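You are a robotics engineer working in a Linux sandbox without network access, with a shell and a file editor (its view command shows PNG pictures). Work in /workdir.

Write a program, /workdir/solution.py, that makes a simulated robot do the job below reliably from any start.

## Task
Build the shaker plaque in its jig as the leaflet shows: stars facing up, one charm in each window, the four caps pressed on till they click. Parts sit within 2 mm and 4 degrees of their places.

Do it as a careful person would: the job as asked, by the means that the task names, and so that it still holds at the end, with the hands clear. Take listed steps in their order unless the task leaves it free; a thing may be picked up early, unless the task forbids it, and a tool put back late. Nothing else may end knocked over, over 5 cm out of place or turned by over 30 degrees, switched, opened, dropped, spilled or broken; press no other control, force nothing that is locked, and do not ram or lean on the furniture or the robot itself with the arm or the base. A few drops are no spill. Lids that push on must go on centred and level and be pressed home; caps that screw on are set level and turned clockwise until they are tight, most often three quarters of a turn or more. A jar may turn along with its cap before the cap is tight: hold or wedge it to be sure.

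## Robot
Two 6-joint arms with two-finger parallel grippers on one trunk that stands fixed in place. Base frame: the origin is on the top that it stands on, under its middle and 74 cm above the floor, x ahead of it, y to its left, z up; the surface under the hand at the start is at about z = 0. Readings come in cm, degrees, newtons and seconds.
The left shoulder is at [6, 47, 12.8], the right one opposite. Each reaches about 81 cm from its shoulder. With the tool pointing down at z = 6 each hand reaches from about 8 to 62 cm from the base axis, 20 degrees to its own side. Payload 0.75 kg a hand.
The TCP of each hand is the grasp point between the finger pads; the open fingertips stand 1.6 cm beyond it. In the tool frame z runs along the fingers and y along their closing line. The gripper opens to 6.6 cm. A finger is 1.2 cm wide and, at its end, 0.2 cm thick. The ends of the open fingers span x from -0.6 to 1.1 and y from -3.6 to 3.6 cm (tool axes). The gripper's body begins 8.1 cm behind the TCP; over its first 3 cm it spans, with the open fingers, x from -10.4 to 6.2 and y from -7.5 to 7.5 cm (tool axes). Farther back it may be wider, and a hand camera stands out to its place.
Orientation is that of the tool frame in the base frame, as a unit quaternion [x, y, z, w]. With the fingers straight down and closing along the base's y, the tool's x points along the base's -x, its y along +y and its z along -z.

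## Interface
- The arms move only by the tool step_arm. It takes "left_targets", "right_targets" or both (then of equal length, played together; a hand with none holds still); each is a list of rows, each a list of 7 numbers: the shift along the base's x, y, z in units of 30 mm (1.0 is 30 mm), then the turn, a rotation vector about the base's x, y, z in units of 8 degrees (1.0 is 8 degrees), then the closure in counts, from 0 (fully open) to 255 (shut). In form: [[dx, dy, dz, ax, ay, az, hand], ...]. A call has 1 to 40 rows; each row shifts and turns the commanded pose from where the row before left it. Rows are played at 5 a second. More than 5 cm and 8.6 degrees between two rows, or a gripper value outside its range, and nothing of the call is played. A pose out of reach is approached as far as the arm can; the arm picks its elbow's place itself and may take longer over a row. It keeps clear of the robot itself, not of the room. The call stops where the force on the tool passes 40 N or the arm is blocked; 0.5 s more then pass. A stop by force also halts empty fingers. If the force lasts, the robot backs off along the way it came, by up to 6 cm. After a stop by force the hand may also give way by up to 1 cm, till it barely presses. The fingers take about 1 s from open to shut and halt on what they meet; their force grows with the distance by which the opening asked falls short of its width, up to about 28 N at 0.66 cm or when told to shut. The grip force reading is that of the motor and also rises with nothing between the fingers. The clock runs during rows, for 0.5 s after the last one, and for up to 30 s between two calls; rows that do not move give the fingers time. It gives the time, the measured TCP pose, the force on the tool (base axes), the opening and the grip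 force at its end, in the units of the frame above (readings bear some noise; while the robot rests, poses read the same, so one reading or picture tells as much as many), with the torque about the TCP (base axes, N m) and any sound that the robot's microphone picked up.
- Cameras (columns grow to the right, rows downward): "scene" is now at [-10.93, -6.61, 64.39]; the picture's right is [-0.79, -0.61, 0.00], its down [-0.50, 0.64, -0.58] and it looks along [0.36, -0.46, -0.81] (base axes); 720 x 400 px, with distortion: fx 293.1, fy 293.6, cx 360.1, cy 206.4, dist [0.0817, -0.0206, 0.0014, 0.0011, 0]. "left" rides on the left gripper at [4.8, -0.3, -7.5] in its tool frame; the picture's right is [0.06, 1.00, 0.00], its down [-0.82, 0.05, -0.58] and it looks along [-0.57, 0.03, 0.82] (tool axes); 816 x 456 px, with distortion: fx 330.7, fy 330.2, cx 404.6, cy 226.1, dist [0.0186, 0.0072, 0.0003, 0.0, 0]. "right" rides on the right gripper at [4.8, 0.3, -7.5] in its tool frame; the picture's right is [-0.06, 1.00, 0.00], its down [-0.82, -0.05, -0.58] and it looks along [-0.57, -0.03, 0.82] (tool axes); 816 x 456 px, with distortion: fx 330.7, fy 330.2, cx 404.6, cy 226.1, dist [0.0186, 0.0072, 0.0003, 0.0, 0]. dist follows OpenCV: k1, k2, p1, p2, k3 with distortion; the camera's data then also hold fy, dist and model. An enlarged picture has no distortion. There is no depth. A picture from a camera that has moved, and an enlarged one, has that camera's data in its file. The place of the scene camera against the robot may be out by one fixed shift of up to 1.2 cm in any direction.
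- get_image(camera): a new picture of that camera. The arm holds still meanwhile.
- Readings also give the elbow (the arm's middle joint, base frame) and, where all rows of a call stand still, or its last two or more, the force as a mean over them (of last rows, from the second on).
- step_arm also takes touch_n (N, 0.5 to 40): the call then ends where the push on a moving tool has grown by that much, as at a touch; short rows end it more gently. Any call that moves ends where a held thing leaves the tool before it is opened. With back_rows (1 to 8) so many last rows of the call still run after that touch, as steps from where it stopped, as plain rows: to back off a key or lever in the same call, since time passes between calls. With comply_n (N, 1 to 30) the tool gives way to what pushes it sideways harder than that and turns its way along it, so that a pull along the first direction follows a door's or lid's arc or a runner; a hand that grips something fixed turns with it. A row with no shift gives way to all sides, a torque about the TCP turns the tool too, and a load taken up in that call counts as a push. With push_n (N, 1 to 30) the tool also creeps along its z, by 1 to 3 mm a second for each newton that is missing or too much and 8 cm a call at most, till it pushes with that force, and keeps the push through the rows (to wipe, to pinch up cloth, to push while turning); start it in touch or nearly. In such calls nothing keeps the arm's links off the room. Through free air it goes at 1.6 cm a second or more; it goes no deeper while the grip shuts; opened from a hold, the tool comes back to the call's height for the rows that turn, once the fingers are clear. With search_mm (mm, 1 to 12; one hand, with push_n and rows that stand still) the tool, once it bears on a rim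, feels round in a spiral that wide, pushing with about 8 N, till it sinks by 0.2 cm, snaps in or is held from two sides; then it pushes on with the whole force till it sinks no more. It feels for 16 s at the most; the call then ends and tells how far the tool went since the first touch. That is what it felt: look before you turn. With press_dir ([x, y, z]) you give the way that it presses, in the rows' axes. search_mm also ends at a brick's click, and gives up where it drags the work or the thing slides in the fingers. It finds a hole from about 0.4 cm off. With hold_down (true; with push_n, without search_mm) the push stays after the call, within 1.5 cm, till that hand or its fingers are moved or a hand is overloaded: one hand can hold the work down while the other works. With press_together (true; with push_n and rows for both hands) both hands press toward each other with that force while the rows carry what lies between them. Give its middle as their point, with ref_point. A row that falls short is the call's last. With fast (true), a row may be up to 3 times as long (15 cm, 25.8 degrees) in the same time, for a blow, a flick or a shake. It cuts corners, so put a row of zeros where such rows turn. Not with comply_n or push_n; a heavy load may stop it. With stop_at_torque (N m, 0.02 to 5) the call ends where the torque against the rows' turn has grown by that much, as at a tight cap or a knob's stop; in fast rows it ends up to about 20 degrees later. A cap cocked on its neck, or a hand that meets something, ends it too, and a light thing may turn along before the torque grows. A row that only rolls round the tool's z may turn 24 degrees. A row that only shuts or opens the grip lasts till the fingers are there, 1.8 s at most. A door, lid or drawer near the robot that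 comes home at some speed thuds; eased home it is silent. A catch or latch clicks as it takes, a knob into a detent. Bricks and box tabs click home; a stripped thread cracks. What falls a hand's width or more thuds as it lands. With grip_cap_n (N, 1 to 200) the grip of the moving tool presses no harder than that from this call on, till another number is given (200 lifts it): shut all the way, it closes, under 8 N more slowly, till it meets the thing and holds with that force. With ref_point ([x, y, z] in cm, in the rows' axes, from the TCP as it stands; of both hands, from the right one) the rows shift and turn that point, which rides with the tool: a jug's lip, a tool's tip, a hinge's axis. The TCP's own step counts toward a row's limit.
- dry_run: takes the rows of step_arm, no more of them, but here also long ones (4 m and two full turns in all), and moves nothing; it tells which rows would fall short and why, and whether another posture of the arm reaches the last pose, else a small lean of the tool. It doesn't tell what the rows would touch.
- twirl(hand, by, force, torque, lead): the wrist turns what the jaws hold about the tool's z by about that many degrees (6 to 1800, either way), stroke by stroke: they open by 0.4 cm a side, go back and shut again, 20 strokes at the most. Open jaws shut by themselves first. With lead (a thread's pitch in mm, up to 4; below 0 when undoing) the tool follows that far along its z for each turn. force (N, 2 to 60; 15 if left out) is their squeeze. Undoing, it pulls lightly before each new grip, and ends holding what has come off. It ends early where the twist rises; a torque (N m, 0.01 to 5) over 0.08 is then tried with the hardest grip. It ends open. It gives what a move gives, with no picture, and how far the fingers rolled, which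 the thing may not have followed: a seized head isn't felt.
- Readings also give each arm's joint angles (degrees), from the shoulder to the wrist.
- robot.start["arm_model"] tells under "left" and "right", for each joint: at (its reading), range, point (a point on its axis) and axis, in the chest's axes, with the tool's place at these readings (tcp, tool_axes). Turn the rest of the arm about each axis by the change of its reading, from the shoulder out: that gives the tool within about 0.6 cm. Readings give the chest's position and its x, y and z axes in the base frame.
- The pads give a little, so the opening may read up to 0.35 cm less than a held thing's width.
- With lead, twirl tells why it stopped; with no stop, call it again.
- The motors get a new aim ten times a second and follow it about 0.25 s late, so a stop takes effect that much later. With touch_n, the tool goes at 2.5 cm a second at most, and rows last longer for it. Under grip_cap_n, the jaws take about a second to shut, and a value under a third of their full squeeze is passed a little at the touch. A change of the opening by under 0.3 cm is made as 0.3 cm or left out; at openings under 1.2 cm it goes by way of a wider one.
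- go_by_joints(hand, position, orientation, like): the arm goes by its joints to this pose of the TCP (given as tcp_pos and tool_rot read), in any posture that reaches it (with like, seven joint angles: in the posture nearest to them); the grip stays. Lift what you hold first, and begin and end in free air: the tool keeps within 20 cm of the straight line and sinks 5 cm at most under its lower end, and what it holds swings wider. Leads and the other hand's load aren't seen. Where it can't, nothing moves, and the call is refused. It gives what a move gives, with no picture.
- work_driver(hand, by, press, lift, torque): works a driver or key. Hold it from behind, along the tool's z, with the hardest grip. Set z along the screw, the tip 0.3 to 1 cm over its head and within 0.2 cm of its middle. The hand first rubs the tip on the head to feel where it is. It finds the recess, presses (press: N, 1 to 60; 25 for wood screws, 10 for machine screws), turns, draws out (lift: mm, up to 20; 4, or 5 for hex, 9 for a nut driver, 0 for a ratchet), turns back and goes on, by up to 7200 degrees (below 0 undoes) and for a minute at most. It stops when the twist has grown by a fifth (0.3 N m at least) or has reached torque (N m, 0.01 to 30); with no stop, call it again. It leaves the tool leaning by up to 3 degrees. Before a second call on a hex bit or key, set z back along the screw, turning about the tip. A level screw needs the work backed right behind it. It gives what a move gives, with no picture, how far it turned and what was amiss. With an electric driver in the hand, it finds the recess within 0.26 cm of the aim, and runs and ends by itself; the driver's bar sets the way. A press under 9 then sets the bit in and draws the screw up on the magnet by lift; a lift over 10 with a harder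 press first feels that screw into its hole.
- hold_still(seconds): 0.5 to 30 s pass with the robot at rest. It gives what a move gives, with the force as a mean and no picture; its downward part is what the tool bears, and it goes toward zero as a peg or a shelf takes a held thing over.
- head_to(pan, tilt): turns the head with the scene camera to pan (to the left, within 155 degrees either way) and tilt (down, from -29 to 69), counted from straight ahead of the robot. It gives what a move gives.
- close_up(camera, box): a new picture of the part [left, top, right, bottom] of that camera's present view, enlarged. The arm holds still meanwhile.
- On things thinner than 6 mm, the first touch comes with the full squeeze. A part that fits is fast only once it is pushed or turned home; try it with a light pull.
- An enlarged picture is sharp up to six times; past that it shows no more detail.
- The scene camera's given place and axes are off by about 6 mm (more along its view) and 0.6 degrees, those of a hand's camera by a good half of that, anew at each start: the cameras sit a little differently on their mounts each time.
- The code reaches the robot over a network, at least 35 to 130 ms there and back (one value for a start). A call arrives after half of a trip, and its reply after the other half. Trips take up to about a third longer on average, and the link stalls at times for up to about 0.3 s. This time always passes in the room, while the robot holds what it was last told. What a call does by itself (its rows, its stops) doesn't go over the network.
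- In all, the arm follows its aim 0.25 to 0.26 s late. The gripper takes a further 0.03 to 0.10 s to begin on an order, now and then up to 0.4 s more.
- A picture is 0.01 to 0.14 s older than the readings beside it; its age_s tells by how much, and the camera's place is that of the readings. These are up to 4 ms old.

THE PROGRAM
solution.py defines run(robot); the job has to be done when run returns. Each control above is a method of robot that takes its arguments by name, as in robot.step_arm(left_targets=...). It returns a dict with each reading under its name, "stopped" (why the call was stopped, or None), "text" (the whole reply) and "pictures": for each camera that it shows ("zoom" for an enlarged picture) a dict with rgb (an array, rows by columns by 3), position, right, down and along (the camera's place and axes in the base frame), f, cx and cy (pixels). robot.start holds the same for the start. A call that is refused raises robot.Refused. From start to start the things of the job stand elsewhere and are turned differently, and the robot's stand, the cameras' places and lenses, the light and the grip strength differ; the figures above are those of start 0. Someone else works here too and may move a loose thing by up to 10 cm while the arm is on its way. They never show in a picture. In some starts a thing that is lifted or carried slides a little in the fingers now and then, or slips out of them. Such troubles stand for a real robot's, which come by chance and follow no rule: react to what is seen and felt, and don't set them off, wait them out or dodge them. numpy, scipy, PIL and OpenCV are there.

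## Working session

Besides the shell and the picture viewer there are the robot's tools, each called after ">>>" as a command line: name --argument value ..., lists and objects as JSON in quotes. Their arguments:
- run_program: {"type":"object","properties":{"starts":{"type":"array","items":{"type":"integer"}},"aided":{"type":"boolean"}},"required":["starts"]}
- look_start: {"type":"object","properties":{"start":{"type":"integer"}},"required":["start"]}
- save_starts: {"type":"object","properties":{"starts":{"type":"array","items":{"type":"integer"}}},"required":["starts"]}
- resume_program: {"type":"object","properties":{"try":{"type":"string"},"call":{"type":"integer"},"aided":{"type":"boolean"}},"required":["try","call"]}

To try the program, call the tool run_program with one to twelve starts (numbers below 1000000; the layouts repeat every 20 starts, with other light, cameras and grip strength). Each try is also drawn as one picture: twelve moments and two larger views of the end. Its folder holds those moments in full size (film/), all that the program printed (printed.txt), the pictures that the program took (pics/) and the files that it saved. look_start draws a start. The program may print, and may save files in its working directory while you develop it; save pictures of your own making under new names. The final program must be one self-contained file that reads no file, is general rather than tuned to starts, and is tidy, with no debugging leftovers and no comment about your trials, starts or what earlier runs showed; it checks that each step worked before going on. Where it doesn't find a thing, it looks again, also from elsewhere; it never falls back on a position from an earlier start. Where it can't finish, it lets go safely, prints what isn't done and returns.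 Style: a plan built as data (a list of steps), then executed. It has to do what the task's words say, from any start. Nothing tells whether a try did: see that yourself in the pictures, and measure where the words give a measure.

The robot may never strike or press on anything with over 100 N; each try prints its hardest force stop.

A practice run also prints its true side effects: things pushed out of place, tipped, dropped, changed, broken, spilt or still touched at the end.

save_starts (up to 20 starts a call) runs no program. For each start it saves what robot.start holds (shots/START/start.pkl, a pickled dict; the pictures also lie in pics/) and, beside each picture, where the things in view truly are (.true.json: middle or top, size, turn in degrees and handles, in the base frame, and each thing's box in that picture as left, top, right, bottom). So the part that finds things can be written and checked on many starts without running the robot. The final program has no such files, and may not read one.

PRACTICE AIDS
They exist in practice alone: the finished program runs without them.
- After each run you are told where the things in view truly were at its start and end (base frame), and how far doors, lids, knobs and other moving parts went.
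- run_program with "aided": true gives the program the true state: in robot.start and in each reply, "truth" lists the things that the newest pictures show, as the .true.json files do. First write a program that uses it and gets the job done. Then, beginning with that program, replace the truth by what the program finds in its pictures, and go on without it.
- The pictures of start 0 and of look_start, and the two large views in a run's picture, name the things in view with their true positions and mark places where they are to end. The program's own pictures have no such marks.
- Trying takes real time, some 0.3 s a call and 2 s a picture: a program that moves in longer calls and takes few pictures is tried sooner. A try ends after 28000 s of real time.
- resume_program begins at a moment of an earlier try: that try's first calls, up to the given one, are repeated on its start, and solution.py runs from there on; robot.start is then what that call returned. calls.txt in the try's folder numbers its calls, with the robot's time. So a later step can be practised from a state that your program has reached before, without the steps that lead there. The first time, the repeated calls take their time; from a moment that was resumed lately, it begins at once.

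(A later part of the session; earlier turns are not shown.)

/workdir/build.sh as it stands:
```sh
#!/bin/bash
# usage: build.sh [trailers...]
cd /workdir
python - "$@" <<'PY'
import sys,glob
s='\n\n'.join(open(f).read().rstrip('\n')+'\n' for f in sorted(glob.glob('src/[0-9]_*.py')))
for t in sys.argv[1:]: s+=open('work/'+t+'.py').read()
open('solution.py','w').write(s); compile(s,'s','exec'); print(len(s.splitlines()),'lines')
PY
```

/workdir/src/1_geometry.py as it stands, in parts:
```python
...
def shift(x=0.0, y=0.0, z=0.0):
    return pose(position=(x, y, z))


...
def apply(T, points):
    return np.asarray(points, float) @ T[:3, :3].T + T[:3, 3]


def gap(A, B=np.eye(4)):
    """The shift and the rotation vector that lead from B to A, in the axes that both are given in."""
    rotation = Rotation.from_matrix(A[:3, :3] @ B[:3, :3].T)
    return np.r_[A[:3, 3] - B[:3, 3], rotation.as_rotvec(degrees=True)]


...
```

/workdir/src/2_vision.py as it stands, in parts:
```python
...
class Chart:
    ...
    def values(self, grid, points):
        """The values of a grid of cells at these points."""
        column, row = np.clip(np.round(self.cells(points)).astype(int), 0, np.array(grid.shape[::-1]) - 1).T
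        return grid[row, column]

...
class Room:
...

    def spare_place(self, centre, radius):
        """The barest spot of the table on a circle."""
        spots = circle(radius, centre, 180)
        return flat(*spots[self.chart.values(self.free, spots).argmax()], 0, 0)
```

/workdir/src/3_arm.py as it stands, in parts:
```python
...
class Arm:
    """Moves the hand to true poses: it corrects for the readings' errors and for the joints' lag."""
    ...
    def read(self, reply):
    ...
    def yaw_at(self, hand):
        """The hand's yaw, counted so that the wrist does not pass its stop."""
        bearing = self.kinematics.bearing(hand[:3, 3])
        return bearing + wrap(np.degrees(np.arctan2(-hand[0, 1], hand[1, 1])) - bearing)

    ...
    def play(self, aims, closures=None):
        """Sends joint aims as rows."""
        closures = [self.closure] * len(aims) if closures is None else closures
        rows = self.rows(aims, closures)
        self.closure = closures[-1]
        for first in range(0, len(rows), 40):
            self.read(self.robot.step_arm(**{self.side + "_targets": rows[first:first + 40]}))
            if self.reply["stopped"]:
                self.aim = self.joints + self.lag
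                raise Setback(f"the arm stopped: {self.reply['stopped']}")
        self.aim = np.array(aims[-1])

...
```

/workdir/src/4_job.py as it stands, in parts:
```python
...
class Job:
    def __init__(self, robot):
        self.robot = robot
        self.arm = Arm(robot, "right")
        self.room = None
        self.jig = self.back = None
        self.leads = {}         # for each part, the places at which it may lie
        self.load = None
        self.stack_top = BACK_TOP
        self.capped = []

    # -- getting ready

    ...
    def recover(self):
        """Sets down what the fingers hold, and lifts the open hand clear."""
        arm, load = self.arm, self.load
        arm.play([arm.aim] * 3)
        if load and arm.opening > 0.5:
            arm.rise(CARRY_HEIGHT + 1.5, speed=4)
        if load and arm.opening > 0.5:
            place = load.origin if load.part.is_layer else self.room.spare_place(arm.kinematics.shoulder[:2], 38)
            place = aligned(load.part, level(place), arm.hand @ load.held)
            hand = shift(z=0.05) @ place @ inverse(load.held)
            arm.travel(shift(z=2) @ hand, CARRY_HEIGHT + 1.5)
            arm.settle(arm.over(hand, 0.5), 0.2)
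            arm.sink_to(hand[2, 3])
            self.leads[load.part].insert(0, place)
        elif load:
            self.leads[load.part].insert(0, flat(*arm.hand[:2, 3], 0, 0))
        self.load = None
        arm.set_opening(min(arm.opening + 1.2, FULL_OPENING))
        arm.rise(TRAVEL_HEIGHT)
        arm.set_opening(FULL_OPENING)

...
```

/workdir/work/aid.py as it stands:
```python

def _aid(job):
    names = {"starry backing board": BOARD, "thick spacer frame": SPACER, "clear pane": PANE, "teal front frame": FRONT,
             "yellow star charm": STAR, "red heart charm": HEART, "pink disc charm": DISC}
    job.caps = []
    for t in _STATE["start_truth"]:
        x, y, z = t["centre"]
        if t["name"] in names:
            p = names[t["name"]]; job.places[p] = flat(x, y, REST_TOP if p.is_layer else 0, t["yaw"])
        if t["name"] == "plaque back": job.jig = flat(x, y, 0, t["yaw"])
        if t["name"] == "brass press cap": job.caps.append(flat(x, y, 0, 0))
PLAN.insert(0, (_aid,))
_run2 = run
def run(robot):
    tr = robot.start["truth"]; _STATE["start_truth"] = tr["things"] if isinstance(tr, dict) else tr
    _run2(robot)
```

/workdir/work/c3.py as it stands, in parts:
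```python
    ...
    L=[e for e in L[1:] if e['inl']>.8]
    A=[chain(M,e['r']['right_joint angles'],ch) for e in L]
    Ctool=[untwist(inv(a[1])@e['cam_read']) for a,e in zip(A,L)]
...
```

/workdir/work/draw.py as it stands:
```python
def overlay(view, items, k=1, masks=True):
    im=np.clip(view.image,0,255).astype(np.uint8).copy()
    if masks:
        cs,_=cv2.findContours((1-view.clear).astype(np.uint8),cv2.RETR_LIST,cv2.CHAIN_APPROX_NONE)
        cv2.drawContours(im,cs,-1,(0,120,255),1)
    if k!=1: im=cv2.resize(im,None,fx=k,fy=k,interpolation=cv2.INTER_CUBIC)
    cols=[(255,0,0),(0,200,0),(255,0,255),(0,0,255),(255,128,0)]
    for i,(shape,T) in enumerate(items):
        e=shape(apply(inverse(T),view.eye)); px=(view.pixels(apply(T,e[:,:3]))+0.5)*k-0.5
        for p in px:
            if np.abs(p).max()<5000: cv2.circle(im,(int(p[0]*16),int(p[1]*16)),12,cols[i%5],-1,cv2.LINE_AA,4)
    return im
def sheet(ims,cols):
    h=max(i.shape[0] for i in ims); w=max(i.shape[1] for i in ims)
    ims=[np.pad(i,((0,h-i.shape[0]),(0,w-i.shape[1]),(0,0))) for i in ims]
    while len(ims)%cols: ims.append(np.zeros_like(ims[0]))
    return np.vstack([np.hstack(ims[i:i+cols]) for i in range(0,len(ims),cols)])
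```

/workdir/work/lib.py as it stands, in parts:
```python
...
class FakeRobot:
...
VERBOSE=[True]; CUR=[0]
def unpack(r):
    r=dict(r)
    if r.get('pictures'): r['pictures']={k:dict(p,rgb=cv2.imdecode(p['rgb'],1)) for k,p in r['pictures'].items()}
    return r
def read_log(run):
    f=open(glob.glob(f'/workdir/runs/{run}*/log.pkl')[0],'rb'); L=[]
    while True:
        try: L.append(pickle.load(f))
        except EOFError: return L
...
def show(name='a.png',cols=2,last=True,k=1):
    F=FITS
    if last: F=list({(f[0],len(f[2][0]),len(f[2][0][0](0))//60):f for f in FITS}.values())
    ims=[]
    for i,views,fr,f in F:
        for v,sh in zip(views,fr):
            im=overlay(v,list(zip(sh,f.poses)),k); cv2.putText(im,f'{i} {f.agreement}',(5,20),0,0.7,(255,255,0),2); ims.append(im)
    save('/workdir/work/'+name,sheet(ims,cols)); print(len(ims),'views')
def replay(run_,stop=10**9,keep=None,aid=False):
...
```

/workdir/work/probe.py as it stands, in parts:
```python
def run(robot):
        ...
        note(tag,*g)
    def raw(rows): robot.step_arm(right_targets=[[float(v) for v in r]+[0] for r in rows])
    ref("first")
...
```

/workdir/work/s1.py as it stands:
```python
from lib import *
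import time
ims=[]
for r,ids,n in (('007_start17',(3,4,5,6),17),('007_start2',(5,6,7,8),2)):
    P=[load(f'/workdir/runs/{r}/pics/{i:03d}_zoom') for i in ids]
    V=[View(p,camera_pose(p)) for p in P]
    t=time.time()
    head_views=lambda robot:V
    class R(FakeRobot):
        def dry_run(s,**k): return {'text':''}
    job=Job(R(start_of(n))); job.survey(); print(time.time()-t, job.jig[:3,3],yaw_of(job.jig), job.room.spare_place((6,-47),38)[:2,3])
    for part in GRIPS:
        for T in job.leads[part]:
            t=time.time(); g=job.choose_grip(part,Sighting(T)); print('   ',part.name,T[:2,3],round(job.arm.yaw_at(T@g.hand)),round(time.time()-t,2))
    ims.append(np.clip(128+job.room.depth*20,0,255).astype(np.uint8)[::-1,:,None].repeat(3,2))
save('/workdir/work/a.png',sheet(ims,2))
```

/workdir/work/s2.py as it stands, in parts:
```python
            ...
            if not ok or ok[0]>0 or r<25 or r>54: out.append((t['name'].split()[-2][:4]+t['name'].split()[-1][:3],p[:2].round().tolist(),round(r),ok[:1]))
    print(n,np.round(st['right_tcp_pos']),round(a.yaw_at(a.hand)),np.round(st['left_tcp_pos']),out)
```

```bash
cd /workdir/work && sed -i 's/    head_views=lambda robot:V/    import lib; lib.head_views=lambda robot:V/' s1.py && python s1.py | sed 's/np.float64//g; s/array//g' | cut -c1-150
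```

```text
0 spot starry board [(0.83, [44.8, -23.8], 90)]
0 spot spacer frame [(0.48, [26.2, -44.5], 90)]
0 spot clear pane [(0.37, [35.5, -46.5], 93)]
0 spot teal front frame [(0.69, [45.2, -44.0], 93)]
0 spot star charm [(0.89, [21.9, -25.9], 0)]
0 spot heart charm [(0.9, [19.6, -12.5], -80)]
0 spot disc charm [(0.84, [40.9, -2.1], 0)]
0 spot cap [(0.84, [21.1, -18.2], 0), (0.83, [30.8, -7.6], 0), (0.77, [38.8, -24.4], 0), (0.65, [55.5, 1.5], 0)]
3.945451021194458 [ 33.5  -23.75   0.  ] -90.0 [-26.91 -28.  ]
0 grip Grip(width=5.0, depth=0.05, yaw=0, lean=0.0, centre=(0, 0), cost=0.0) 45.00
    starry board [ 44.75 -23.75] 90 0.02
0 grip Grip(width=4.8, depth=0.4, yaw=-90, lean=0, centre=(0, 0), cost=0.0) 45.00
    spacer frame [ 26.25 -44.5 ] 0 0.02
0 grip Grip(width=5.0, depth=0.05, yaw=0, lean=0.0, centre=(0, 0), cost=0.0) 48.00
    clear pane [ 35.5 -46.5] 93 0.02
0 grip Grip(width=5.0, depth=0.05, yaw=0, lean=0.0, centre=(0, 0), cost=0.0) 48.00
    teal front frame [ 45.25 -44.  ] 93 0.01
0 grip Grip(width=2.25, depth=0.55, yaw=396, lean=0, centre=([ 0.1 , -0.13]), cost=0.0) 17.11
    star charm [ 21.88 -25.88] 36 0.02
0 grip Grip(width=2.08, depth=0.55, yaw=180, lean=0, centre=(0, 0), cost=0.0) 31.53
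    heart charm [ 19.62 -12.5 ] 100 0.03
0 grip Grip(width=2.3, depth=0.55, yaw=45, lean=0, centre=(0, 0), cost=0.0) 7.16
    disc charm [40.88 -2.12] 45 0.04
0 grip Grip(width=1.44, depth=(0.15), yaw=60, lean=0, centre=(0, 0), cost=0.0) 2.28
    cap [ 21.12 -18.25] 60 0.03
0 grip Grip(width=1.44, depth=(0.15), yaw=60, lean=0, centre=(0, 0), cost=0.0) 2.14
    cap [30.75 -7.62] 60 0.03
0 grip Grip(width=1.44, depth=(0.15), yaw=30, lean=0, centre=(0, 0), cost=0.0) 4.66
    cap [ 38.75 -24.38] 30 0.03
0 grip Grip(width=1.44, depth=(0.39999999999999997), yaw=45, lean=30, centre=(0, 0), cost=0.0) 120.57
    cap [55.5  1.5] 45 0.43
0 spot starry board [(0.82, [39.2, -22.5], 90)]
0 spot spacer frame [(0.4, [21.5, -42.5], 90)]
0 spot clear pane [(0.33, [30.5, -42.5], 90)]
0 spot teal front frame [(0.73, [39.2, -42.5], 90)]
0 spot star charm [(0.84, [11.5, -23.5], 40)]
0 spot heart charm [(0.8, [11.4, -6.9], -80)]
0 spot disc charm [(0.84, [4.1, -16.8], 0)]
0 spot cap [(0.83, [21.2, -21.2], 0), (0.79, [35.4, -9.4], 0), (0.76, [12.6, -18.0], 0), (0.73, [41.2, 0.0], 0)]
3.7825703620910645 [ 28.75 -22.75   0.  ] -90.0 [-26.23 -26.86]
0 grip Grip(width=5.0, depth=0.05, yaw=0, lean=0.0, centre=(0, 0), cost=0.0) 45.00
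    starry board [ 39.25 -22.5 ] 90 0.01
0 grip Grip(width=4.8, depth=0.4, yaw=-90, lean=0, centre=(0, 0), cost=0.0) 45.00
    spacer frame [ 21.5 -42.5] 0 0.01
0 grip Grip(width=5.0, depth=0.05, yaw=0, lean=0.0, centre=(0, 0), cost=0.0) 45.00
    clear pane [ 30.5 -42.5] 90 0.01
0 grip Grip(width=5.0, depth=0.05, yaw=0, lean=0.0, centre=(0, 0), cost=0.0) 45.00
    teal front frame [ 39.25 -42.5 ] 90 0.01
0 grip Grip(width=2.25, depth=0.55, yaw=396, lean=0, centre=([ 0.1 , -0.13]), cost=0.0) 0.85
    star charm [ 11.5 -23.5] 76 0.02
0 grip Grip(width=2.08, depth=0.55, yaw=180, lean=0, centre=(0, 0), cost=0.0) 17.62
    heart charm [11.38 -6.88] 100 0.01
0 grip Grip(width=2.3, depth=0.55, yaw=90, lean=0, centre=(0, 0), cost=0.0) 3.57
    disc charm [  4.12 -16.75] 90 0.03
0 grip Grip(width=1.44, depth=(0.15), yaw=60, lean=0, centre=(0, 0), cost=0.0) 0.63
    cap [ 21.25 -21.25] 60 0.02
0 grip Grip(width=1.44, depth=(0.15), yaw=45, lean=0, centre=(0, 0), cost=0.0) 7.02
    cap [35.38 -9.38] 45 0.03
0 grip Grip(width=1.44, depth=(0.15), yaw=75, lean=0, centre=(0, 0), cost=0.0) 2.15
    cap [ 12.62 -18.  ] 75 0.03
0 grip Grip(width=1.44, depth=(0.23682408883346517), yaw=60, lean=10, centre=(0, 0), cost=0.0) 46.87
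    cap [41.25  0.  ] 60 0.04
```

```bash
cd /workdir && python - <<'PY'
s=open('src/2_vision.py').read()
old=s[s.index("    def spare_place("):]
new='''    def spare_place(self):
        """The barest spot of the table beside the jig."""
        spots = np.array([apply(self.jig, (x, y, 0)) for x in np.arange(-20, 6.0) for y in np.arange(-16, 6.0)])
        return shift(*spots[self.chart.values(self.free, spots).argmax()])
'''
s=s.replace(old,new); open('src/2_vision.py','w').write(s)
s=open('src/4_job.py').read()
s=s.replace("self.room.spare_place(arm.kinematics.shoulder[:2], 38)","self.room.spare_place()")
s=s.replace("        self.capped = []\n","        self.capped = []\n        self.clicks_before = 0\n")
open('src/4_job.py','w').write(s)
PY
./build.sh dev
```

```text
1492 lines
```

>>> run_program --starts '[101,102,117]' --aided true

```text
start 101: the program ran to its end; ended at 969 s after 593 calls; force stops 0; side effects: none; picture: runs/015_start101/film.png
truly, at the start (base frame, cm): starry backing board middle [38.0, -23.6, 1.6], turned -89.0 degrees; thick spacer frame middle [20.9, -43.8, 1.9], turned -90.0 degrees; clear pane middle [29.5, -43.6, 1.6], turned -97.0 degrees; teal front frame middle [38.2, -43.3, 1.6], turned -88.0 degrees; yellow star charm middle [45.4, -2.7, 0.5], turned 159.0 degrees; red heart charm middle [18.8, -3.2, 0.5], turned -54.0 degrees; pink disc charm middle [43.7, -8.6, 0.5], turned -138.0 degrees; brass press cap middle [35.6, -7.2, 0.7], turned -50.0 degrees; brass press cap middle [30.7, -2.9, 0.7], turned -56.0 degrees; brass press cap middle [39.5, -13.2, 0.7], turned 105.0 degrees; brass press cap middle [4.2, -19.8, 0.7], turned 99.0 degrees; keeper bar middle [38.9, 49.7, 0.5], turned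 -90.0 degrees; orange dotty washi roll middle [29.9, 44.3, 0.8], turned 127.0 degrees; teal dotty washi roll middle [29.9, 52.2, 0.8], turned -122.0 degrees; plaque back middle [27.9, -23.2, 2.8], turned -90.0 degrees; washi stand leaflet middle [58.3, 29.8, 13.3], turned -90.0 degrees
truly, at the end (base frame, cm): starry backing board middle [27.9, -23.3, 2.2], turned -90.0 degrees; thick spacer frame middle [27.9, -23.3, 2.8], turned -90.0 degrees; clear pane middle [27.9, -23.3, 3.5], turned -90.0 degrees; teal front frame middle [27.9, -23.3, 3.8], turned -90.0 degrees; yellow star charm middle [27.8, -19.2, 2.8], turned 125.0 degrees; red heart charm middle [27.9, -23.2, 2.8], turned -90.0 degrees; pink disc charm middle [27.8, -27.2, 2.8], turned -139.0 degrees; brass press cap middle [29.5, -16.4, 4.7], turned -50.0 degrees; brass press cap middle [26.2, -30.2, 4.7], turned -56.0 degrees; brass press cap middle [26.3, -16.4, 4.7], turned 107.0 degrees; brass press cap middle [12.9, -13.3, 0.7], turned 89.0 degrees; keeper bar middle [38.9, 49.7, 0.5], turned -90.0 degrees; orange dotty washi roll middle [29.9, 44.3, 0.8], turned 127.0 degrees; teal dotty washi roll middle [29.9, 52.2, 0.8], turned -122.0 degrees; washi stand leaflet middle [58.3, 29.8, 13.3], turned -90.0 degrees; green dotty washi roll middle [21.9, 44.3, 0.8], turned -159.0 degrees
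Setback: the cap did not go over the post
Setback: the cap did not go over the post
Setback: the cap did not go over the post
Setback while letting go: the arm stopped: stopped in row 4 (right hand): the held thing left the tool; the commanded pose is now the measured one
Setback: the cap did not go over the post
Setback: the cap did not go over the post
Not done: fit cap 4; press cap 4 home.

start 102: the program ran to its end; ended at 673 s after 446 calls; force stops 0; side effects: none; picture: runs/015_start102/film.png
truly, at the start (base frame, cm): starry backing board middle [38.9, -23.2, 1.6], turned -90.0 degrees; thick spacer frame middle [20.9, -43.8, 1.9], turned -90.0 degrees; clear pane middle [29.9, -43.7, 1.6], turned -90.0 degrees; teal front frame middle [38.9, -43.8, 1.6], turned -90.0 degrees; yellow star charm middle [10.7, -24.3, 0.5], turned 39.0 degrees; red heart charm middle [10.6, -7.3, 0.5], turned -80.0 degrees; pink disc charm middle [3.1, -17.3, 0.5], turned -138.0 degrees; brass press cap middle [11.8, -18.6, 0.7], turned 8.0 degrees; brass press cap middle [41.0, -0.4, 0.7], turned -76.0 degrees; brass press cap middle [35.1, -9.9, 0.7], turned -35.0 degrees; brass press cap middle [20.6, -22.0, 0.7], turned -6.0 degrees; keeper bar middle [38.9, 49.7, 0.5], turned -90.0 degrees; orange dotty washi roll middle [29.9, 44.3, 0.8], turned 127.0 degrees; teal dotty washi roll middle [29.9, 52.2, 0.8], turned -122.0 degrees; shaker plaque leaflet middle [54.9, -39.4, 13.3], turned -85.0 degrees; plaque back middle [27.9, -23.2, 2.8], turned -90.0 degrees
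truly, at the end (base frame, cm): starry backing board middle [27.9, -23.2, 2.2], turned -90.0 degrees; thick spacer frame middle [27.8, -23.2, 2.8], turned -90.0 degrees; clear pane middle [27.9, -23.2, 3.5], turned -90.0 degrees; teal front frame middle [27.8, -23.2, 3.8], turned -90.0 degrees; yellow star charm middle [27.7, -19.1, 2.8], turned 54.0 degrees; red heart charm middle [27.8, -23.1, 2.8], turned -90.0 degrees; pink disc charm middle [27.7, -27.1, 2.8], turned -138.0 degrees; brass press cap middle [26.2, -30.1, 4.7], turned 1.0 degrees; brass press cap middle [29.4, -30.1, 4.7], turned -73.0 degrees; brass press cap middle [29.4, -16.3, 4.7], turned -37.0 degrees; brass press cap middle [26.2, -16.3, 4.7], turned -8.0 degrees; keeper bar middle [38.9, 49.7, 0.5], turned -90.0 degrees; orange dotty washi roll middle [29.9, 44.3, 0.8], turned 127.0 degrees; teal dotty washi roll middle [29.9, 52.2, 0.8], turned -122.0 degrees; washi stand leaflet middle [58.3, 29.8, 13.3], turned -90.0 degrees; green dotty washi roll middle [21.9, 44.3, 0.8], turned -159.0 degrees
The plaque is built.

start 117: the program ran to its end; ended at 720 s after 462 calls; force stops 0; side effects: none; picture: runs/015_start117/film.png
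truly, at the start (base frame, cm): starry backing board middle [43.9, -23.2, 1.6], turned -90.0 degrees; thick spacer frame middle [25.9, -43.7, 1.9], turned -90.0 degrees; clear pane middle [34.9, -43.9, 1.6], turned -86.0 degrees; teal front frame middle [44.6, -43.3, 1.6], turned -87.0 degrees; yellow star charm middle [21.5, -25.6, 0.5], turned -143.0 degrees; red heart charm middle [19.2, -12.2, 0.5], turned -84.0 degrees; pink disc charm middle [40.3, -2.0, 0.5], turned 117.0 degrees; brass press cap middle [30.2, -7.3, 0.7], turned -172.0 degrees; brass press cap middle [54.9, 1.8, 0.7], turned -34.0 degrees; brass press cap middle [38.1, -24.0, 0.7], turned 49.0 degrees; brass press cap middle [20.7, -17.9, 0.7], turned -173.0 degrees; orange dotty washi roll middle [34.9, 44.3, 0.8], turned 127.0 degrees; keeper bar middle [43.9, 49.8, 0.5], turned -90.0 degrees; teal dotty washi roll middle [34.9, 52.3, 0.8], turned -122.0 degrees; plaque back middle [32.9, -23.2, 2.8], turned -90.0 degrees; green dotty washi roll middle [26.9, 44.3, 0.8], turned -159.0 degrees
truly, at the end (base frame, cm): starry backing board middle [32.9, -23.3, 2.2], turned -90.0 degrees; thick spacer frame middle [32.9, -23.2, 2.8], turned -90.0 degrees; clear pane middle [32.9, -23.3, 3.5], turned -90.0 degrees; teal front frame middle [32.9, -23.2, 3.8], turned -90.0 degrees; yellow star charm middle [32.9, -19.5, 2.8], turned -163.0 degrees; red heart charm middle [32.9, -23.3, 2.8], turned -90.0 degrees; pink disc charm middle [32.8, -27.4, 2.8], turned 117.0 degrees; brass press cap middle [34.4, -16.4, 4.7], turned -173.0 degrees; brass press cap middle [50.2, -6.3, 0.7], turned -31.0 degrees; brass press cap middle [31.3, -30.2, 4.7], turned 47.0 degrees; brass press cap middle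 [31.2, -16.4, 4.7], turned -175.0 degrees; thumb nut middle [43.9, 10.8, 0.7], turned 90.0 degrees; yellow dotty washi roll middle [34.9, 7.3, 0.8], turned 164.0 degrees; wooden spindle middle [44.9, 20.8, 3.7], turned 90.0 degrees; blue dotty washi roll middle [34.9, 15.3, 0.8], turned -85.0 degrees; orange dotty washi roll middle [34.9, 44.3, 0.8], turned 127.0 degrees
Setback: the cap is no longer where it was
Setback: the arm did not get there
Setback: the arm did not get there
Setback: the arm did not get there
Setback: the arm did not get there
Not done: fit cap 4; press cap 4 home.
Setback: the arm did not get there
Setback: the arm did not get there
Setback: the arm did not get there
Setback: the arm did not get there
Setback: the arm did not get there
```

```bash
cd /workdir; ls runs | tail -4; grep -n "=====\|SETBACK\|STOPPED\|TEXT\|SOUND" runs/015_start101/notes.txt | cut -c1-170 | tail -32; echo; awk '/===== 16/{f=1} f' runs/015_start101/notes.txt | cut -c1-220 | head -60
```

```text
014_start0
015_start101
015_start102
015_start117
1:0 0s ===== 0 clear_view t 0
2:1 2s ===== 1 survey t 2.30
11:7 4s ===== 2 calibrate t 3.50
20:21 34s ===== 3 lay starry board t 34.10
39:55 91s ===== 4 lay spacer frame t 90.60
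57:92 145s ===== 5 drop_in star charm t 145.20
75:125 195s ===== 6 drop_in heart charm t 195.00
94:158 249s ===== 7 drop_in disc charm t 248.90
112:190 296s ===== 8 lay clear pane t 296.30
132:224 353s ===== 9 lay teal front frame t 353.20
153:260 411s ===== 10 fit_cap 0 t 411.20
171:292 456s ===== 11 press_home 0 t 455.80
177:301 473s SOUND snap
181:306 479s ===== 12 fit_cap 1 t 478.80
199:338 522s ===== 13 press_home 1 t 522.00
203:345 537s SOUND snap
207:350 543s ===== 14 fit_cap 2 t 542.70
227:385 596s ===== 15 press_home 2 t 595.50
233:394 613s SOUND snap
237:399 619s ===== 16 fit_cap 3 t 618.60
256:429 671s SETBACK the cap did not go over the post
259:439 696s ===== 16 fit_cap 3 t 696.00
274:466 734s SETBACK the cap did not go over the post
277:475 757s ===== 16 fit_cap 3 t 756.80
293:503 797s SETBACK the cap did not go over the post
295:508 810s STOPPED stopped in row 4 (right hand): the held thing left the tool; the commanded pose is now the measured one
296:508 810s SETBACK in recover the arm stopped: stopped in row 4 (right hand): the held thing left the tool; the commanded pose is now the measured one
297:512 817s ===== 16 fit_cap 3 t 816.90
314:540 859s SETBACK the cap did not go over the post
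317:550 884s ===== 16 fit_cap 3 t 883.90
338:582 939s SETBACK the cap did not go over the post

399 619s ===== 16 fit_cap 3 t 618.60
400 619s grip Grip(width=1.44, depth=np.float64(0.15), yaw=90, lean=0, centre=(0, 0), cost=0.0) 3.90
403 623s measure cap 0.93 [0.96] [-0.   -0.04  0.03 -0.02 -0.05 -0.18] [  3.84 -19.57   0.03] -0.18 0.05
404 623s grip Grip(width=1.44, depth=np.float64(0.15), yaw=90, lean=0, centre=(0, 0), cost=0.0) 4.50
407 626s measure cap 0.88 [0.99] [ 0.01 -0.02  0.01 -0.   -0.    0.04] [  3.82 -19.56   0.04] 0.04 0.00
409 631s    try [ 0.3   0.61 -0.05 -0.01 -0.14  0.13] 0.68
410 635s    try [ 0.1  -0.12 -0.06 -0.26  0.1  -0.21] 0.16
411 638s    try [0.03 0.04 0.06 0.31 0.02 0.11] 0.05
412 640s at grip [ 0.04 -0.02  0.03  0.27 -0.08  0.11]
413 643s shut 1.32 32.80 [ 0.02 -0.05 -0.01  0.11  0.07  0.43]
418 650s in hand cap [1.] [-0.   -0.04 -0.09  2.43 -0.07  0.01] 0.09 1.35
420 650s refine [0.94] [ 0.1  -0.06 -0.    0.    0.   -0.  ]
421 654s    try [-0.58 -0.09 -0.01  0.16 -0.29 -0.02] 0.58
422 657s    try [-0.07  0.11 -0.02 -0.1  -0.06  0.37] 0.13
423 660s    try [ 0.06 -0.05 -0.04 -0.02  0.17 -0.04] 0.08
424 664s    try [-0.09  0.16  0.09  0.14  0.02  0.05] 0.18
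425 667s    try [-0.03  0.02 -0.12 -0.02  0.17 -0.04] 0.03
427 667s in hand cap [1.] [ 0.01  0.   -0.01  0.11 -0.31 -0.  ] 0.01 1.35
429 671s entered 0.33 [ 0.04  0.19 -0.02  0.31 -0.19  0.35] [-2.2  1.  11.6] (array([ 29.5, -29.9,   5.3]), {'tilt': 11})
429 671s SETBACK the cap did not go over the post
433 682s    try [ 0.42  0.5  -0.07  0.06 -0.02 -0.04] 0.65
434 686s    try [ 0.06 -0.13 -0.09 -0.11 -0.02  0.03] 0.15
439 696s ===== 16 fit_cap 3 t 696.00
440 696s grip Grip(width=1.44, depth=np.float64(0.15), yaw=75, lean=0, centre=(0, 0), cost=0.0) 3.74
443 698s measure cap 0.90 [0.95] [-0.05 -0.05  0.02 -0.02  0.03 -0.36] [ 12.8  -13.02   0.02] -0.36 0.04
444 698s grip Grip(width=1.44, depth=np.float64(0.15), yaw=75, lean=0, centre=(0, 0), cost=0.0) 3.66
447 701s measure cap 0.87 [0.99] [-0.05 -0.01 -0.01 -0.01 -0.01  0.24] [ 12.78 -13.     0.01] 0.24 0.01
449 706s    try [-0.04 -0.17 -0.13 -0.1  -0.07  0.03] 0.17
450 710s    try [0.01 0.04 0.04 0.03 0.3  0.02] 0.04
452 714s at grip [ 0.03  0.06 -0.06  0.04  0.21  0.01]
453 716s shut 1.35 33.00 [ 0.07  0.04 -0.08 -0.05  0.14  0.01]
458 722s in hand cap [1.] [-0.01  0.    0.02 -0.21 -0.08  0.  ] 0.01 1.35
460 722s refine [0.6] [-0.03  0.02  0.   -0.   -0.    0.  ]
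461 726s    try [-0.65 -0.03 -0.06  0.14  0.12 -0.15] 0.65
462 729s    try [-0.    0.02  0.01  0.11 -0.06 -0.  ] 0.02
464 729s in hand cap [0.83] [ 0.    0.   -0.    0.02 -0.17 -0.  ] 0.00 1.35
466 734s entered 0.32 [ 0.02  0.06 -0.03  0.04  0.01  0.09] [-0.6 -0.2 13.1] (array([ 29.6, -30. ,   5.4]), {'tilt': 4})
466 734s SETBACK the cap did not go over the post
470 745s    try [ 0.39  0.46 -0.01 -0.16 -0.01  0.17] 0.60
471 749s    try [ 0.11  0.12  0.    0.26  0.17 -0.26] 0.16
475 757s ===== 16 fit_cap 3 t 756.80
476 757s grip Grip(width=1.44, depth=np.float64(0.15), yaw=75, lean=0, centre=(0, 0), cost=0.0) 3.74
479 758s measure cap 0.89 [0.98] [-0.02 -0.03  0.01 -0.01  0.02 -0.1 ] [ 12.82 -12.88   0.01] -0.10 0.02
480 758s grip Grip(width=1.44, depth=np.float64(0.15), yaw=75, lean=0, centre=(0, 0), cost=0.0) 3.66
483 761s measure cap 0.87 [0.99] [-0.06 -0.04  0.02 -0.01 -0.    0.28] [ 12.79 -12.89   0.03] 0.28 0.01
485 766s    try [0.04 0.02 0.03 0.01 0.15 0.02] 0.05
486 770s    try [-0.03  0.1   0.07  0.36 -0.3  -0.24] 0.11
488 773s at grip [-0.12  0.08 -0.02  0.33  0.02 -0.16]
489 776s shut 1.35 24.80 [-0.11  0.07 -0.03  0.33  0.02 -0.25]
494 782s in hand cap [1.] [-0.01  0.01 -0.    0.18 -0.26  0.  ] 0.01 1.35
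496 782s refine [0.62] [-0.01  0.    0.   -0.   -0.    0.  ]
497 786s    try [-0.8  -0.12 -0.05  0.05 -0.01 -0.21] 0.81
498 790s    try [ 0.07 -0.04  0.04  0.01 -0.19  0.03] 0.08
499 793s    try [-0.02 -0.03 -0.09 -0.1   0.15 -0.06] 0.03
501 793s in hand cap [0.9] [-0.01  0.   -0.    0.04 -0.17 -0.  ] 0.01 1.35
503 797s entered 0.25 [ 0.05  0.15 -0.1   0.2  -0.22  0.02] [-0.5  0.7 11.5] (array([ 29.6, -29.9,   5.3]), {'tilt': 7})
503 797s SETBACK the cap did not go over the post
507 809s    try [ 0.39  0.59 -0.21  0.18 -0.1  -0.08] 0.71
508 810s STOPPED stopped in row 4 (right hand): the held thing left the tool; the commanded pose is now the measured one
508 810s SETBACK in recover the arm stopped: stopped in row 4 (right hand): the held thing left the tool; the commanded pose is now the measured one
```

```bash
cd /workdir && awk '/===== 16/{f=1} f' runs/015_start117/notes.txt | cut -c1-260 | head -50
```

```text
415 657s ===== 16 fit_cap 3 t 657.00
416 657s grip Grip(width=1.44, depth=np.float64(0.39999999999999997), yaw=45, lean=30, centre=(0, 0), cost=0.0) 121.43
419 663s measure cap 0.90 [0.99] [ 0.03  0.07 -0.03 -0.06 -0.06  0.02] [55.18  0.28 -0.03] 0.02 0.09
420 663s grip Grip(width=1.44, depth=np.float64(0.39999999999999997), yaw=45, lean=30, centre=(0, 0), cost=0.0) 121.13
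422 666s measure cap 0.00 [0.] [ 0.  0. -0. -0.  0.  0.] [55.18  0.28 -0.03] 0.00 0.00
422 666s SETBACK the cap is no longer where it was
426 672s ===== 16 fit_cap 3 t 672.40
427 674s SETBACK the arm did not get there
430 678s ===== 16 fit_cap 3 t 677.90
431 679s SETBACK the arm did not get there
434 683s ===== 16 fit_cap 3 t 683.20
435 685s SETBACK the arm did not get there
438 688s ===== 16 fit_cap 3 t 688.50
439 690s SETBACK the arm did not get there
443 695s SETBACK the arm did not get there
447 700s SETBACK the arm did not get there
451 706s SETBACK the arm did not get there
455 711s SETBACK the arm did not get there
459 716s SETBACK the arm did not get there
```

```bash
cd /workdir/work && cat > r1.py <<'PY'
from lib import *
L=read_log('015_start117')
for i in range(415,432):
    n,k,r=L[i]
    if n=='step_arm':
        rows=np.array(k['right_targets']); print(i,len(rows),rows[:,:3].sum(0)*3,rows[:,3:6].sum(0)*8,r['right_tcp_pos'],r['right_joint angles'],r['text'][:90].replace('\n',' '))
    else: print(i,n,r['text'][:150].replace('\n',' ') if n=='dry_run' else '')
PY
python r1.py | cut -c1-260
```

```text
415 close_up 
416 dry_run right hand would fall short: row 4 (row 4: the arm is stretched; short by 0.5 cm and 1.0 degrees; another posture of the arm reaches the last pose)
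417 24 [20.57 27.88 -0.8 ] [ 11.43 -29.23  44.18] [51.94, -2.01, 8.43] [43.6, 43.1, 0.0, 56.2, 3.4, 51.2, -0.6] time_s: 663.1 left_tcp_pos: [39.69, 46.93, 28.32] left_tool_rot: [-0.001, 1.0, 0.002, -0.0
418 get_image 
419 close_up 
420 dry_run right hand would fall short: row 2 (row 2: the arm is stretched; short by 0.4 cm and 0.0 degrees; another posture of the arm reaches the last pose)
421 9 [ 1.99  2.43 -4.35] [-0.    0.02  0.07] [54.03, 0.17, 3.87] [43.8, 54.3, 0.0, 43.7, 3.1, 52.7, 0.1] time_s: 666.1 left_tcp_pos: [39.69, 46.93, 28.32] left_tool_rot: [-0.001, 1.0, 0.002, -0.0
422 get_image 
423 3 [0. 0. 0.] [0. 0. 0.] [54.01, 0.17, 3.82] [43.8, 54.3, 0.0, 43.8, 3.1, 52.6, 0.1] time_s: 667.5 left_tcp_pos: [39.69, 46.93, 28.32] left_tool_rot: [-0.001, 1.0, 0.002, -0.0
424 4 [0. 0. 0.] [0. 0. 0.] [54.03, 0.17, 3.76] [43.8, 54.4, 0.0, 43.8, 3.1, 52.6, 0.1] time_s: 668.8 left_tcp_pos: [39.69, 46.93, 28.32] left_tool_rot: [-0.001, 1.0, 0.002, -0.0
425 8 [-0.07  0.06  5.47] [0.04 0.02 0.48] [53.87, 0.34, 8.04] [43.9, 54.1, 0.0, 35.9, 2.9, 61.6, 0.4] time_s: 671.0 left_tcp_pos: [39.69, 46.93, 28.32] left_tool_rot: [-0.001, 1.0, 0.002, -0.0
426 4 [0. 0. 0.] [0. 0. 0.] [53.87, 0.34, 8.08] [43.9, 54.1, 0.0, 35.8, 2.9, 61.6, 0.4] time_s: 672.4 left_tcp_pos: [39.69, 46.93, 28.32] left_tool_rot: [-0.001, 1.0, 0.002, -0.0
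427 29 [-25.13 -45.94  20.69] [-15.43  26.96 -41.47] [53.68, 0.31, 14.53] [43.9, 58.2, 0.0, 15.5, 3.0, 77.2, 0.3] time_s: 674.0 left_tcp_pos: [39.69, 46.93, 28.32] left_tool_rot: [-0.001, 1.0, 0.002, -0.0
428 3 [0. 0. 0.] [0. 0. 0.] [53.67, 0.32, 14.52] [43.9, 58.2, 0.0, 15.5, 3.0, 77.1, 0.3] time_s: 675.2 left_tcp_pos: [39.69, 46.93, 28.32] left_tool_rot: [-0.001, 1.0, 0.002, -0.0
429 4 [0. 0. 0.] [0. 0. 0.] [53.67, 0.32, 14.52] [43.9, 58.2, 0.0, 15.5, 3.0, 77.1, 0.3] time_s: 676.5 left_tcp_pos: [39.69, 46.93, 28.32] left_tool_rot: [-0.001, 1.0, 0.002, -0.0
430 4 [0. 0. 0.] [0. 0. 0.] [53.67, 0.32, 14.51] [43.9, 58.2, 0.0, 15.5, 3.0, 77.1, 0.3] time_s: 677.9 left_tcp_pos: [39.69, 46.93, 28.32] left_tool_rot: [-0.001, 1.0, 0.002, -0.0
431 4 [-0.  0.  0.] [-0. -0. -0.] [53.67, 0.33, 14.51] [43.9, 58.2, 0.0, 15.5, 3.0, 77.1, 0.3] time_s: 679.3 left_tcp_pos: [39.69, 46.93, 28.32] left_tool_rot: [-0.001, 1.0, 0.002, -0.0
```

```bash
cd /workdir/work && cat > r2.py <<'PY'
from lib import *
VERBOSE[0]=False
replay('015_start101',stop=465,keep={418,420,427,458,460,464})
show(cols=3)
im=cv2.imread('a.png'); cv2.imwrite('a.png',cv2.resize(im,None,fx=0.66,fy=0.66,interpolation=cv2.INTER_AREA))
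PY
time python r2.py
```

```text
Setback: the cap did not go over the post
6 views
real	0m13.607s
user	0m13.406s
sys	0m0.368s
```

View /workdir/work/a.png

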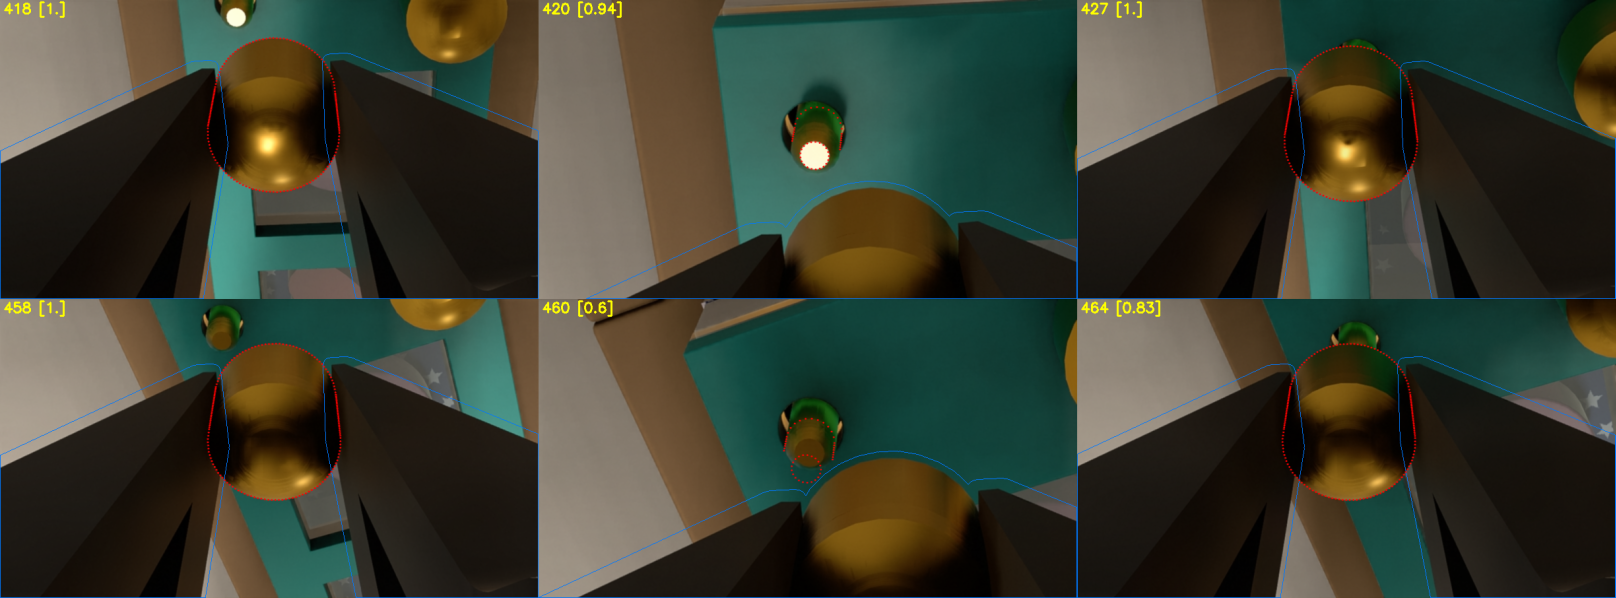

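```bash
cd /workdir/work && cat > r1.py <<'PY'
from lib import *
L=read_log('015_start117')
print(L[427][2]['text'][-700:]); print(L[427][2]['stopped'])
for run in ('015_start101','015_start102','015_start117'):
    L=read_log(run); arm=Arm(FakeRobot(unpack(L[0][2])),'right')
    N=[l.split() for l in open(f'/workdir/runs/{run}/notes.txt')]
    for i in [int(l[0]) for l in N if len(l)>2 and l[2]=='entered']:
        j=i
        while L[j][0]=='step_arm': j-=1
        k=j
        while L[k][0]!='step_arm': k-=1
        arm.read(L[k][2]); q0=arm.joints; T0=arm.hand; out=[]
        for m in range(j+1,i+1):
            arm.read(L[m][2]); out+=[arm.joints-q0,gap(arm.hand,T0)[:3]]
        print(run[-3:],i,round(arm.yaw_at(T0)),*out[:2],*out[3:])
PY
python r1.py | cut -c1-200
```

```text
s: [0.2, -2.9, 0.0, 82.8, -0.2, 100.9, 0.2]
left_elbow: [10.41, 46.99, 43.1]
right_tcp_pos: [53.68, 0.31, 14.53]
right_tool_rot: [-0.359, 0.898, 0.119, 0.223]
right_ft_force: [-1.1, -1.1, -0.3]
right_wrist_torque: [0.04, -0.05, -0.01]
right_gripper_width: 6.55
right_grasp_force: 0.0
right_joint angles: [43.9, 58.2, 0.0, 15.5, 3.0, 77.2, 0.3]
right_elbow: [26.6, -27.1, 23.49]
right hand out of reach, approached as far as the arm can: row 4 (row 4: the arm is stretched; short by 1.0 cm and 0.0 degrees)
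right joints allow a turn about the tool's z of: [170.0, -170.0]
chest position: [-0.01, 0.0, 12.81]
chest axes: [[1.0, 0.0, 0.0], [0.0, 1.0, 0.0], [0.0, 0.0, 1.0]]
head pan, tilt: [-27.1, 59.9]
None
101 47 90 [-0.05  1.1   0.01  0.05 -0.08 -0.07] [-0.08 -0.11 -0.63] [-0.18 -0.16 -0.79]
101 83 1 [ 0.03  1.24  0.03  0.02 -0.13  0.01] [-0.11 -0.08 -0.7 ] [-0.21 -0.18 -0.9 ]
101 216 91 [-0.03  1.89  0.02  0.06 -0.42  0.05] [-0.09 -0.09 -1.08]
101 252 91 [-0.03  0.45 -0.08  0.02  0.2  -0.04] [-0.05 -0.07 -0.22]
101 285 46 [-0.08  1.19  0.    0.13 -0.18 -0.14] [-0.05 -0.09 -0.76]
101 331 61 [-0.05  1.19 -0.01  0.07 -0.09  0.18] [-0.07 -0.1  -0.79]
101 378 61 [-0.07  1.33 -0.01  0.09 -0.06 -0.27] [-0.12 -0.1  -0.6 ] [-0.17 -0.13 -0.72]
101 429 91 [ 0.04  0.37 -0.05  0.07  0.03 -0.08] [-0.05  0.02 -0.17] [-0.02  0.1  -0.29]
101 466 76 [ 0.04  0.74 -0.07 -0.03  0.13  0.13] [-0.09 -0.05 -0.35] [-0.06 -0.02 -0.43]
101 503 76 [ 0.07  0.46  0.05  0.13 -0.28 -0.08] [-0.04  0.07 -0.26] [-0.01  0.11 -0.41]
101 540 76 [-0.05  0.47  0.04  0.12 -0.28 -0.19] [ 0.    0.02 -0.26] [ 0.02  0.04 -0.3 ]
101 582 75 [-0.03  0.38  0.02  0.11  0.06 -0.25] [-0.08 -0.04 -0.2 ] [-0.04  0.05 -0.35]
102 46 88 [ 0.04  1.61  0.01 -0.04 -0.01  0.06] [-0.17 -0.16 -0.9 ]
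102 81 -2 [ 0.05  1.21  0.01 -0.06 -0.33  0.18] [-0.04 -0.03 -0.69] [-0.05 -0.04 -0.71]
102 206 88 [ 0.03  1.38 -0.01 -0.04  0.01  0.06] [-0.14 -0.14 -0.76]
102 241 87 [ 0.03  0.94 -0.09 -0.07  0.07  0.07] [-0.07 -0.08 -0.48] [-0.12 -0.17 -0.75]
102 278 58 [ 0.01  1.38  0.16 -0.06 -0.36  0.03] [-0.08 -0.14 -0.95]
102 329 42 [ 0.02  0.68  0.26 -0.01 -0.27  0.01] [-0.1  -0.11 -0.58] [-0.09 -0.11 -0.64]
102 377 73 [ 0.09  1.76 -0.03 -0.17 -0.12  0.19] [-0.13 -0.12 -0.79]
102 426 43 [-0.21  1.18 -0.01  0.35 -0.03 -0.46] [-0.11 -0.08 -0.58] [-0.08 -0.07 -0.63]
117 46 87 [ 0.05  1.3  -0.09 -0.07 -0.07  0.21] [-0.08 -0.06 -0.78]
117 83 -3 [-0.03  0.55  0.21  0.07 -0.35  0.02] [-0.06 -0.05 -0.44] [-0.09 -0.07 -0.79]
117 218 87 [ 0.02  0.96 -0.01  0.08 -0.13 -0.22] [-0.09 -0.02 -0.6 ] [-0.17 -0.11 -0.89]
117 251 88 [-0.02  1.18  0.07  0.08 -0.21 -0.18] [-0.1  -0.08 -0.78]
117 291 57 [ 0.02  0.74  0.28 -0.04 -0.51  0.01] [-0.05 -0.06 -0.65] [-0.14 -0.16 -0.98]
117 345 58 [ 0.03  0.57  0.06 -0.05 -0.02  0.04] [-0.08 -0.07 -0.45] [-0.06 -0.05 -0.6 ]
117 394 -3 [-0.19  0.92  0.04  0.25  0.02 -0.24] [-0.12 -0.1  -0.49] [-0.12 -0.1  -0.5 ]
```

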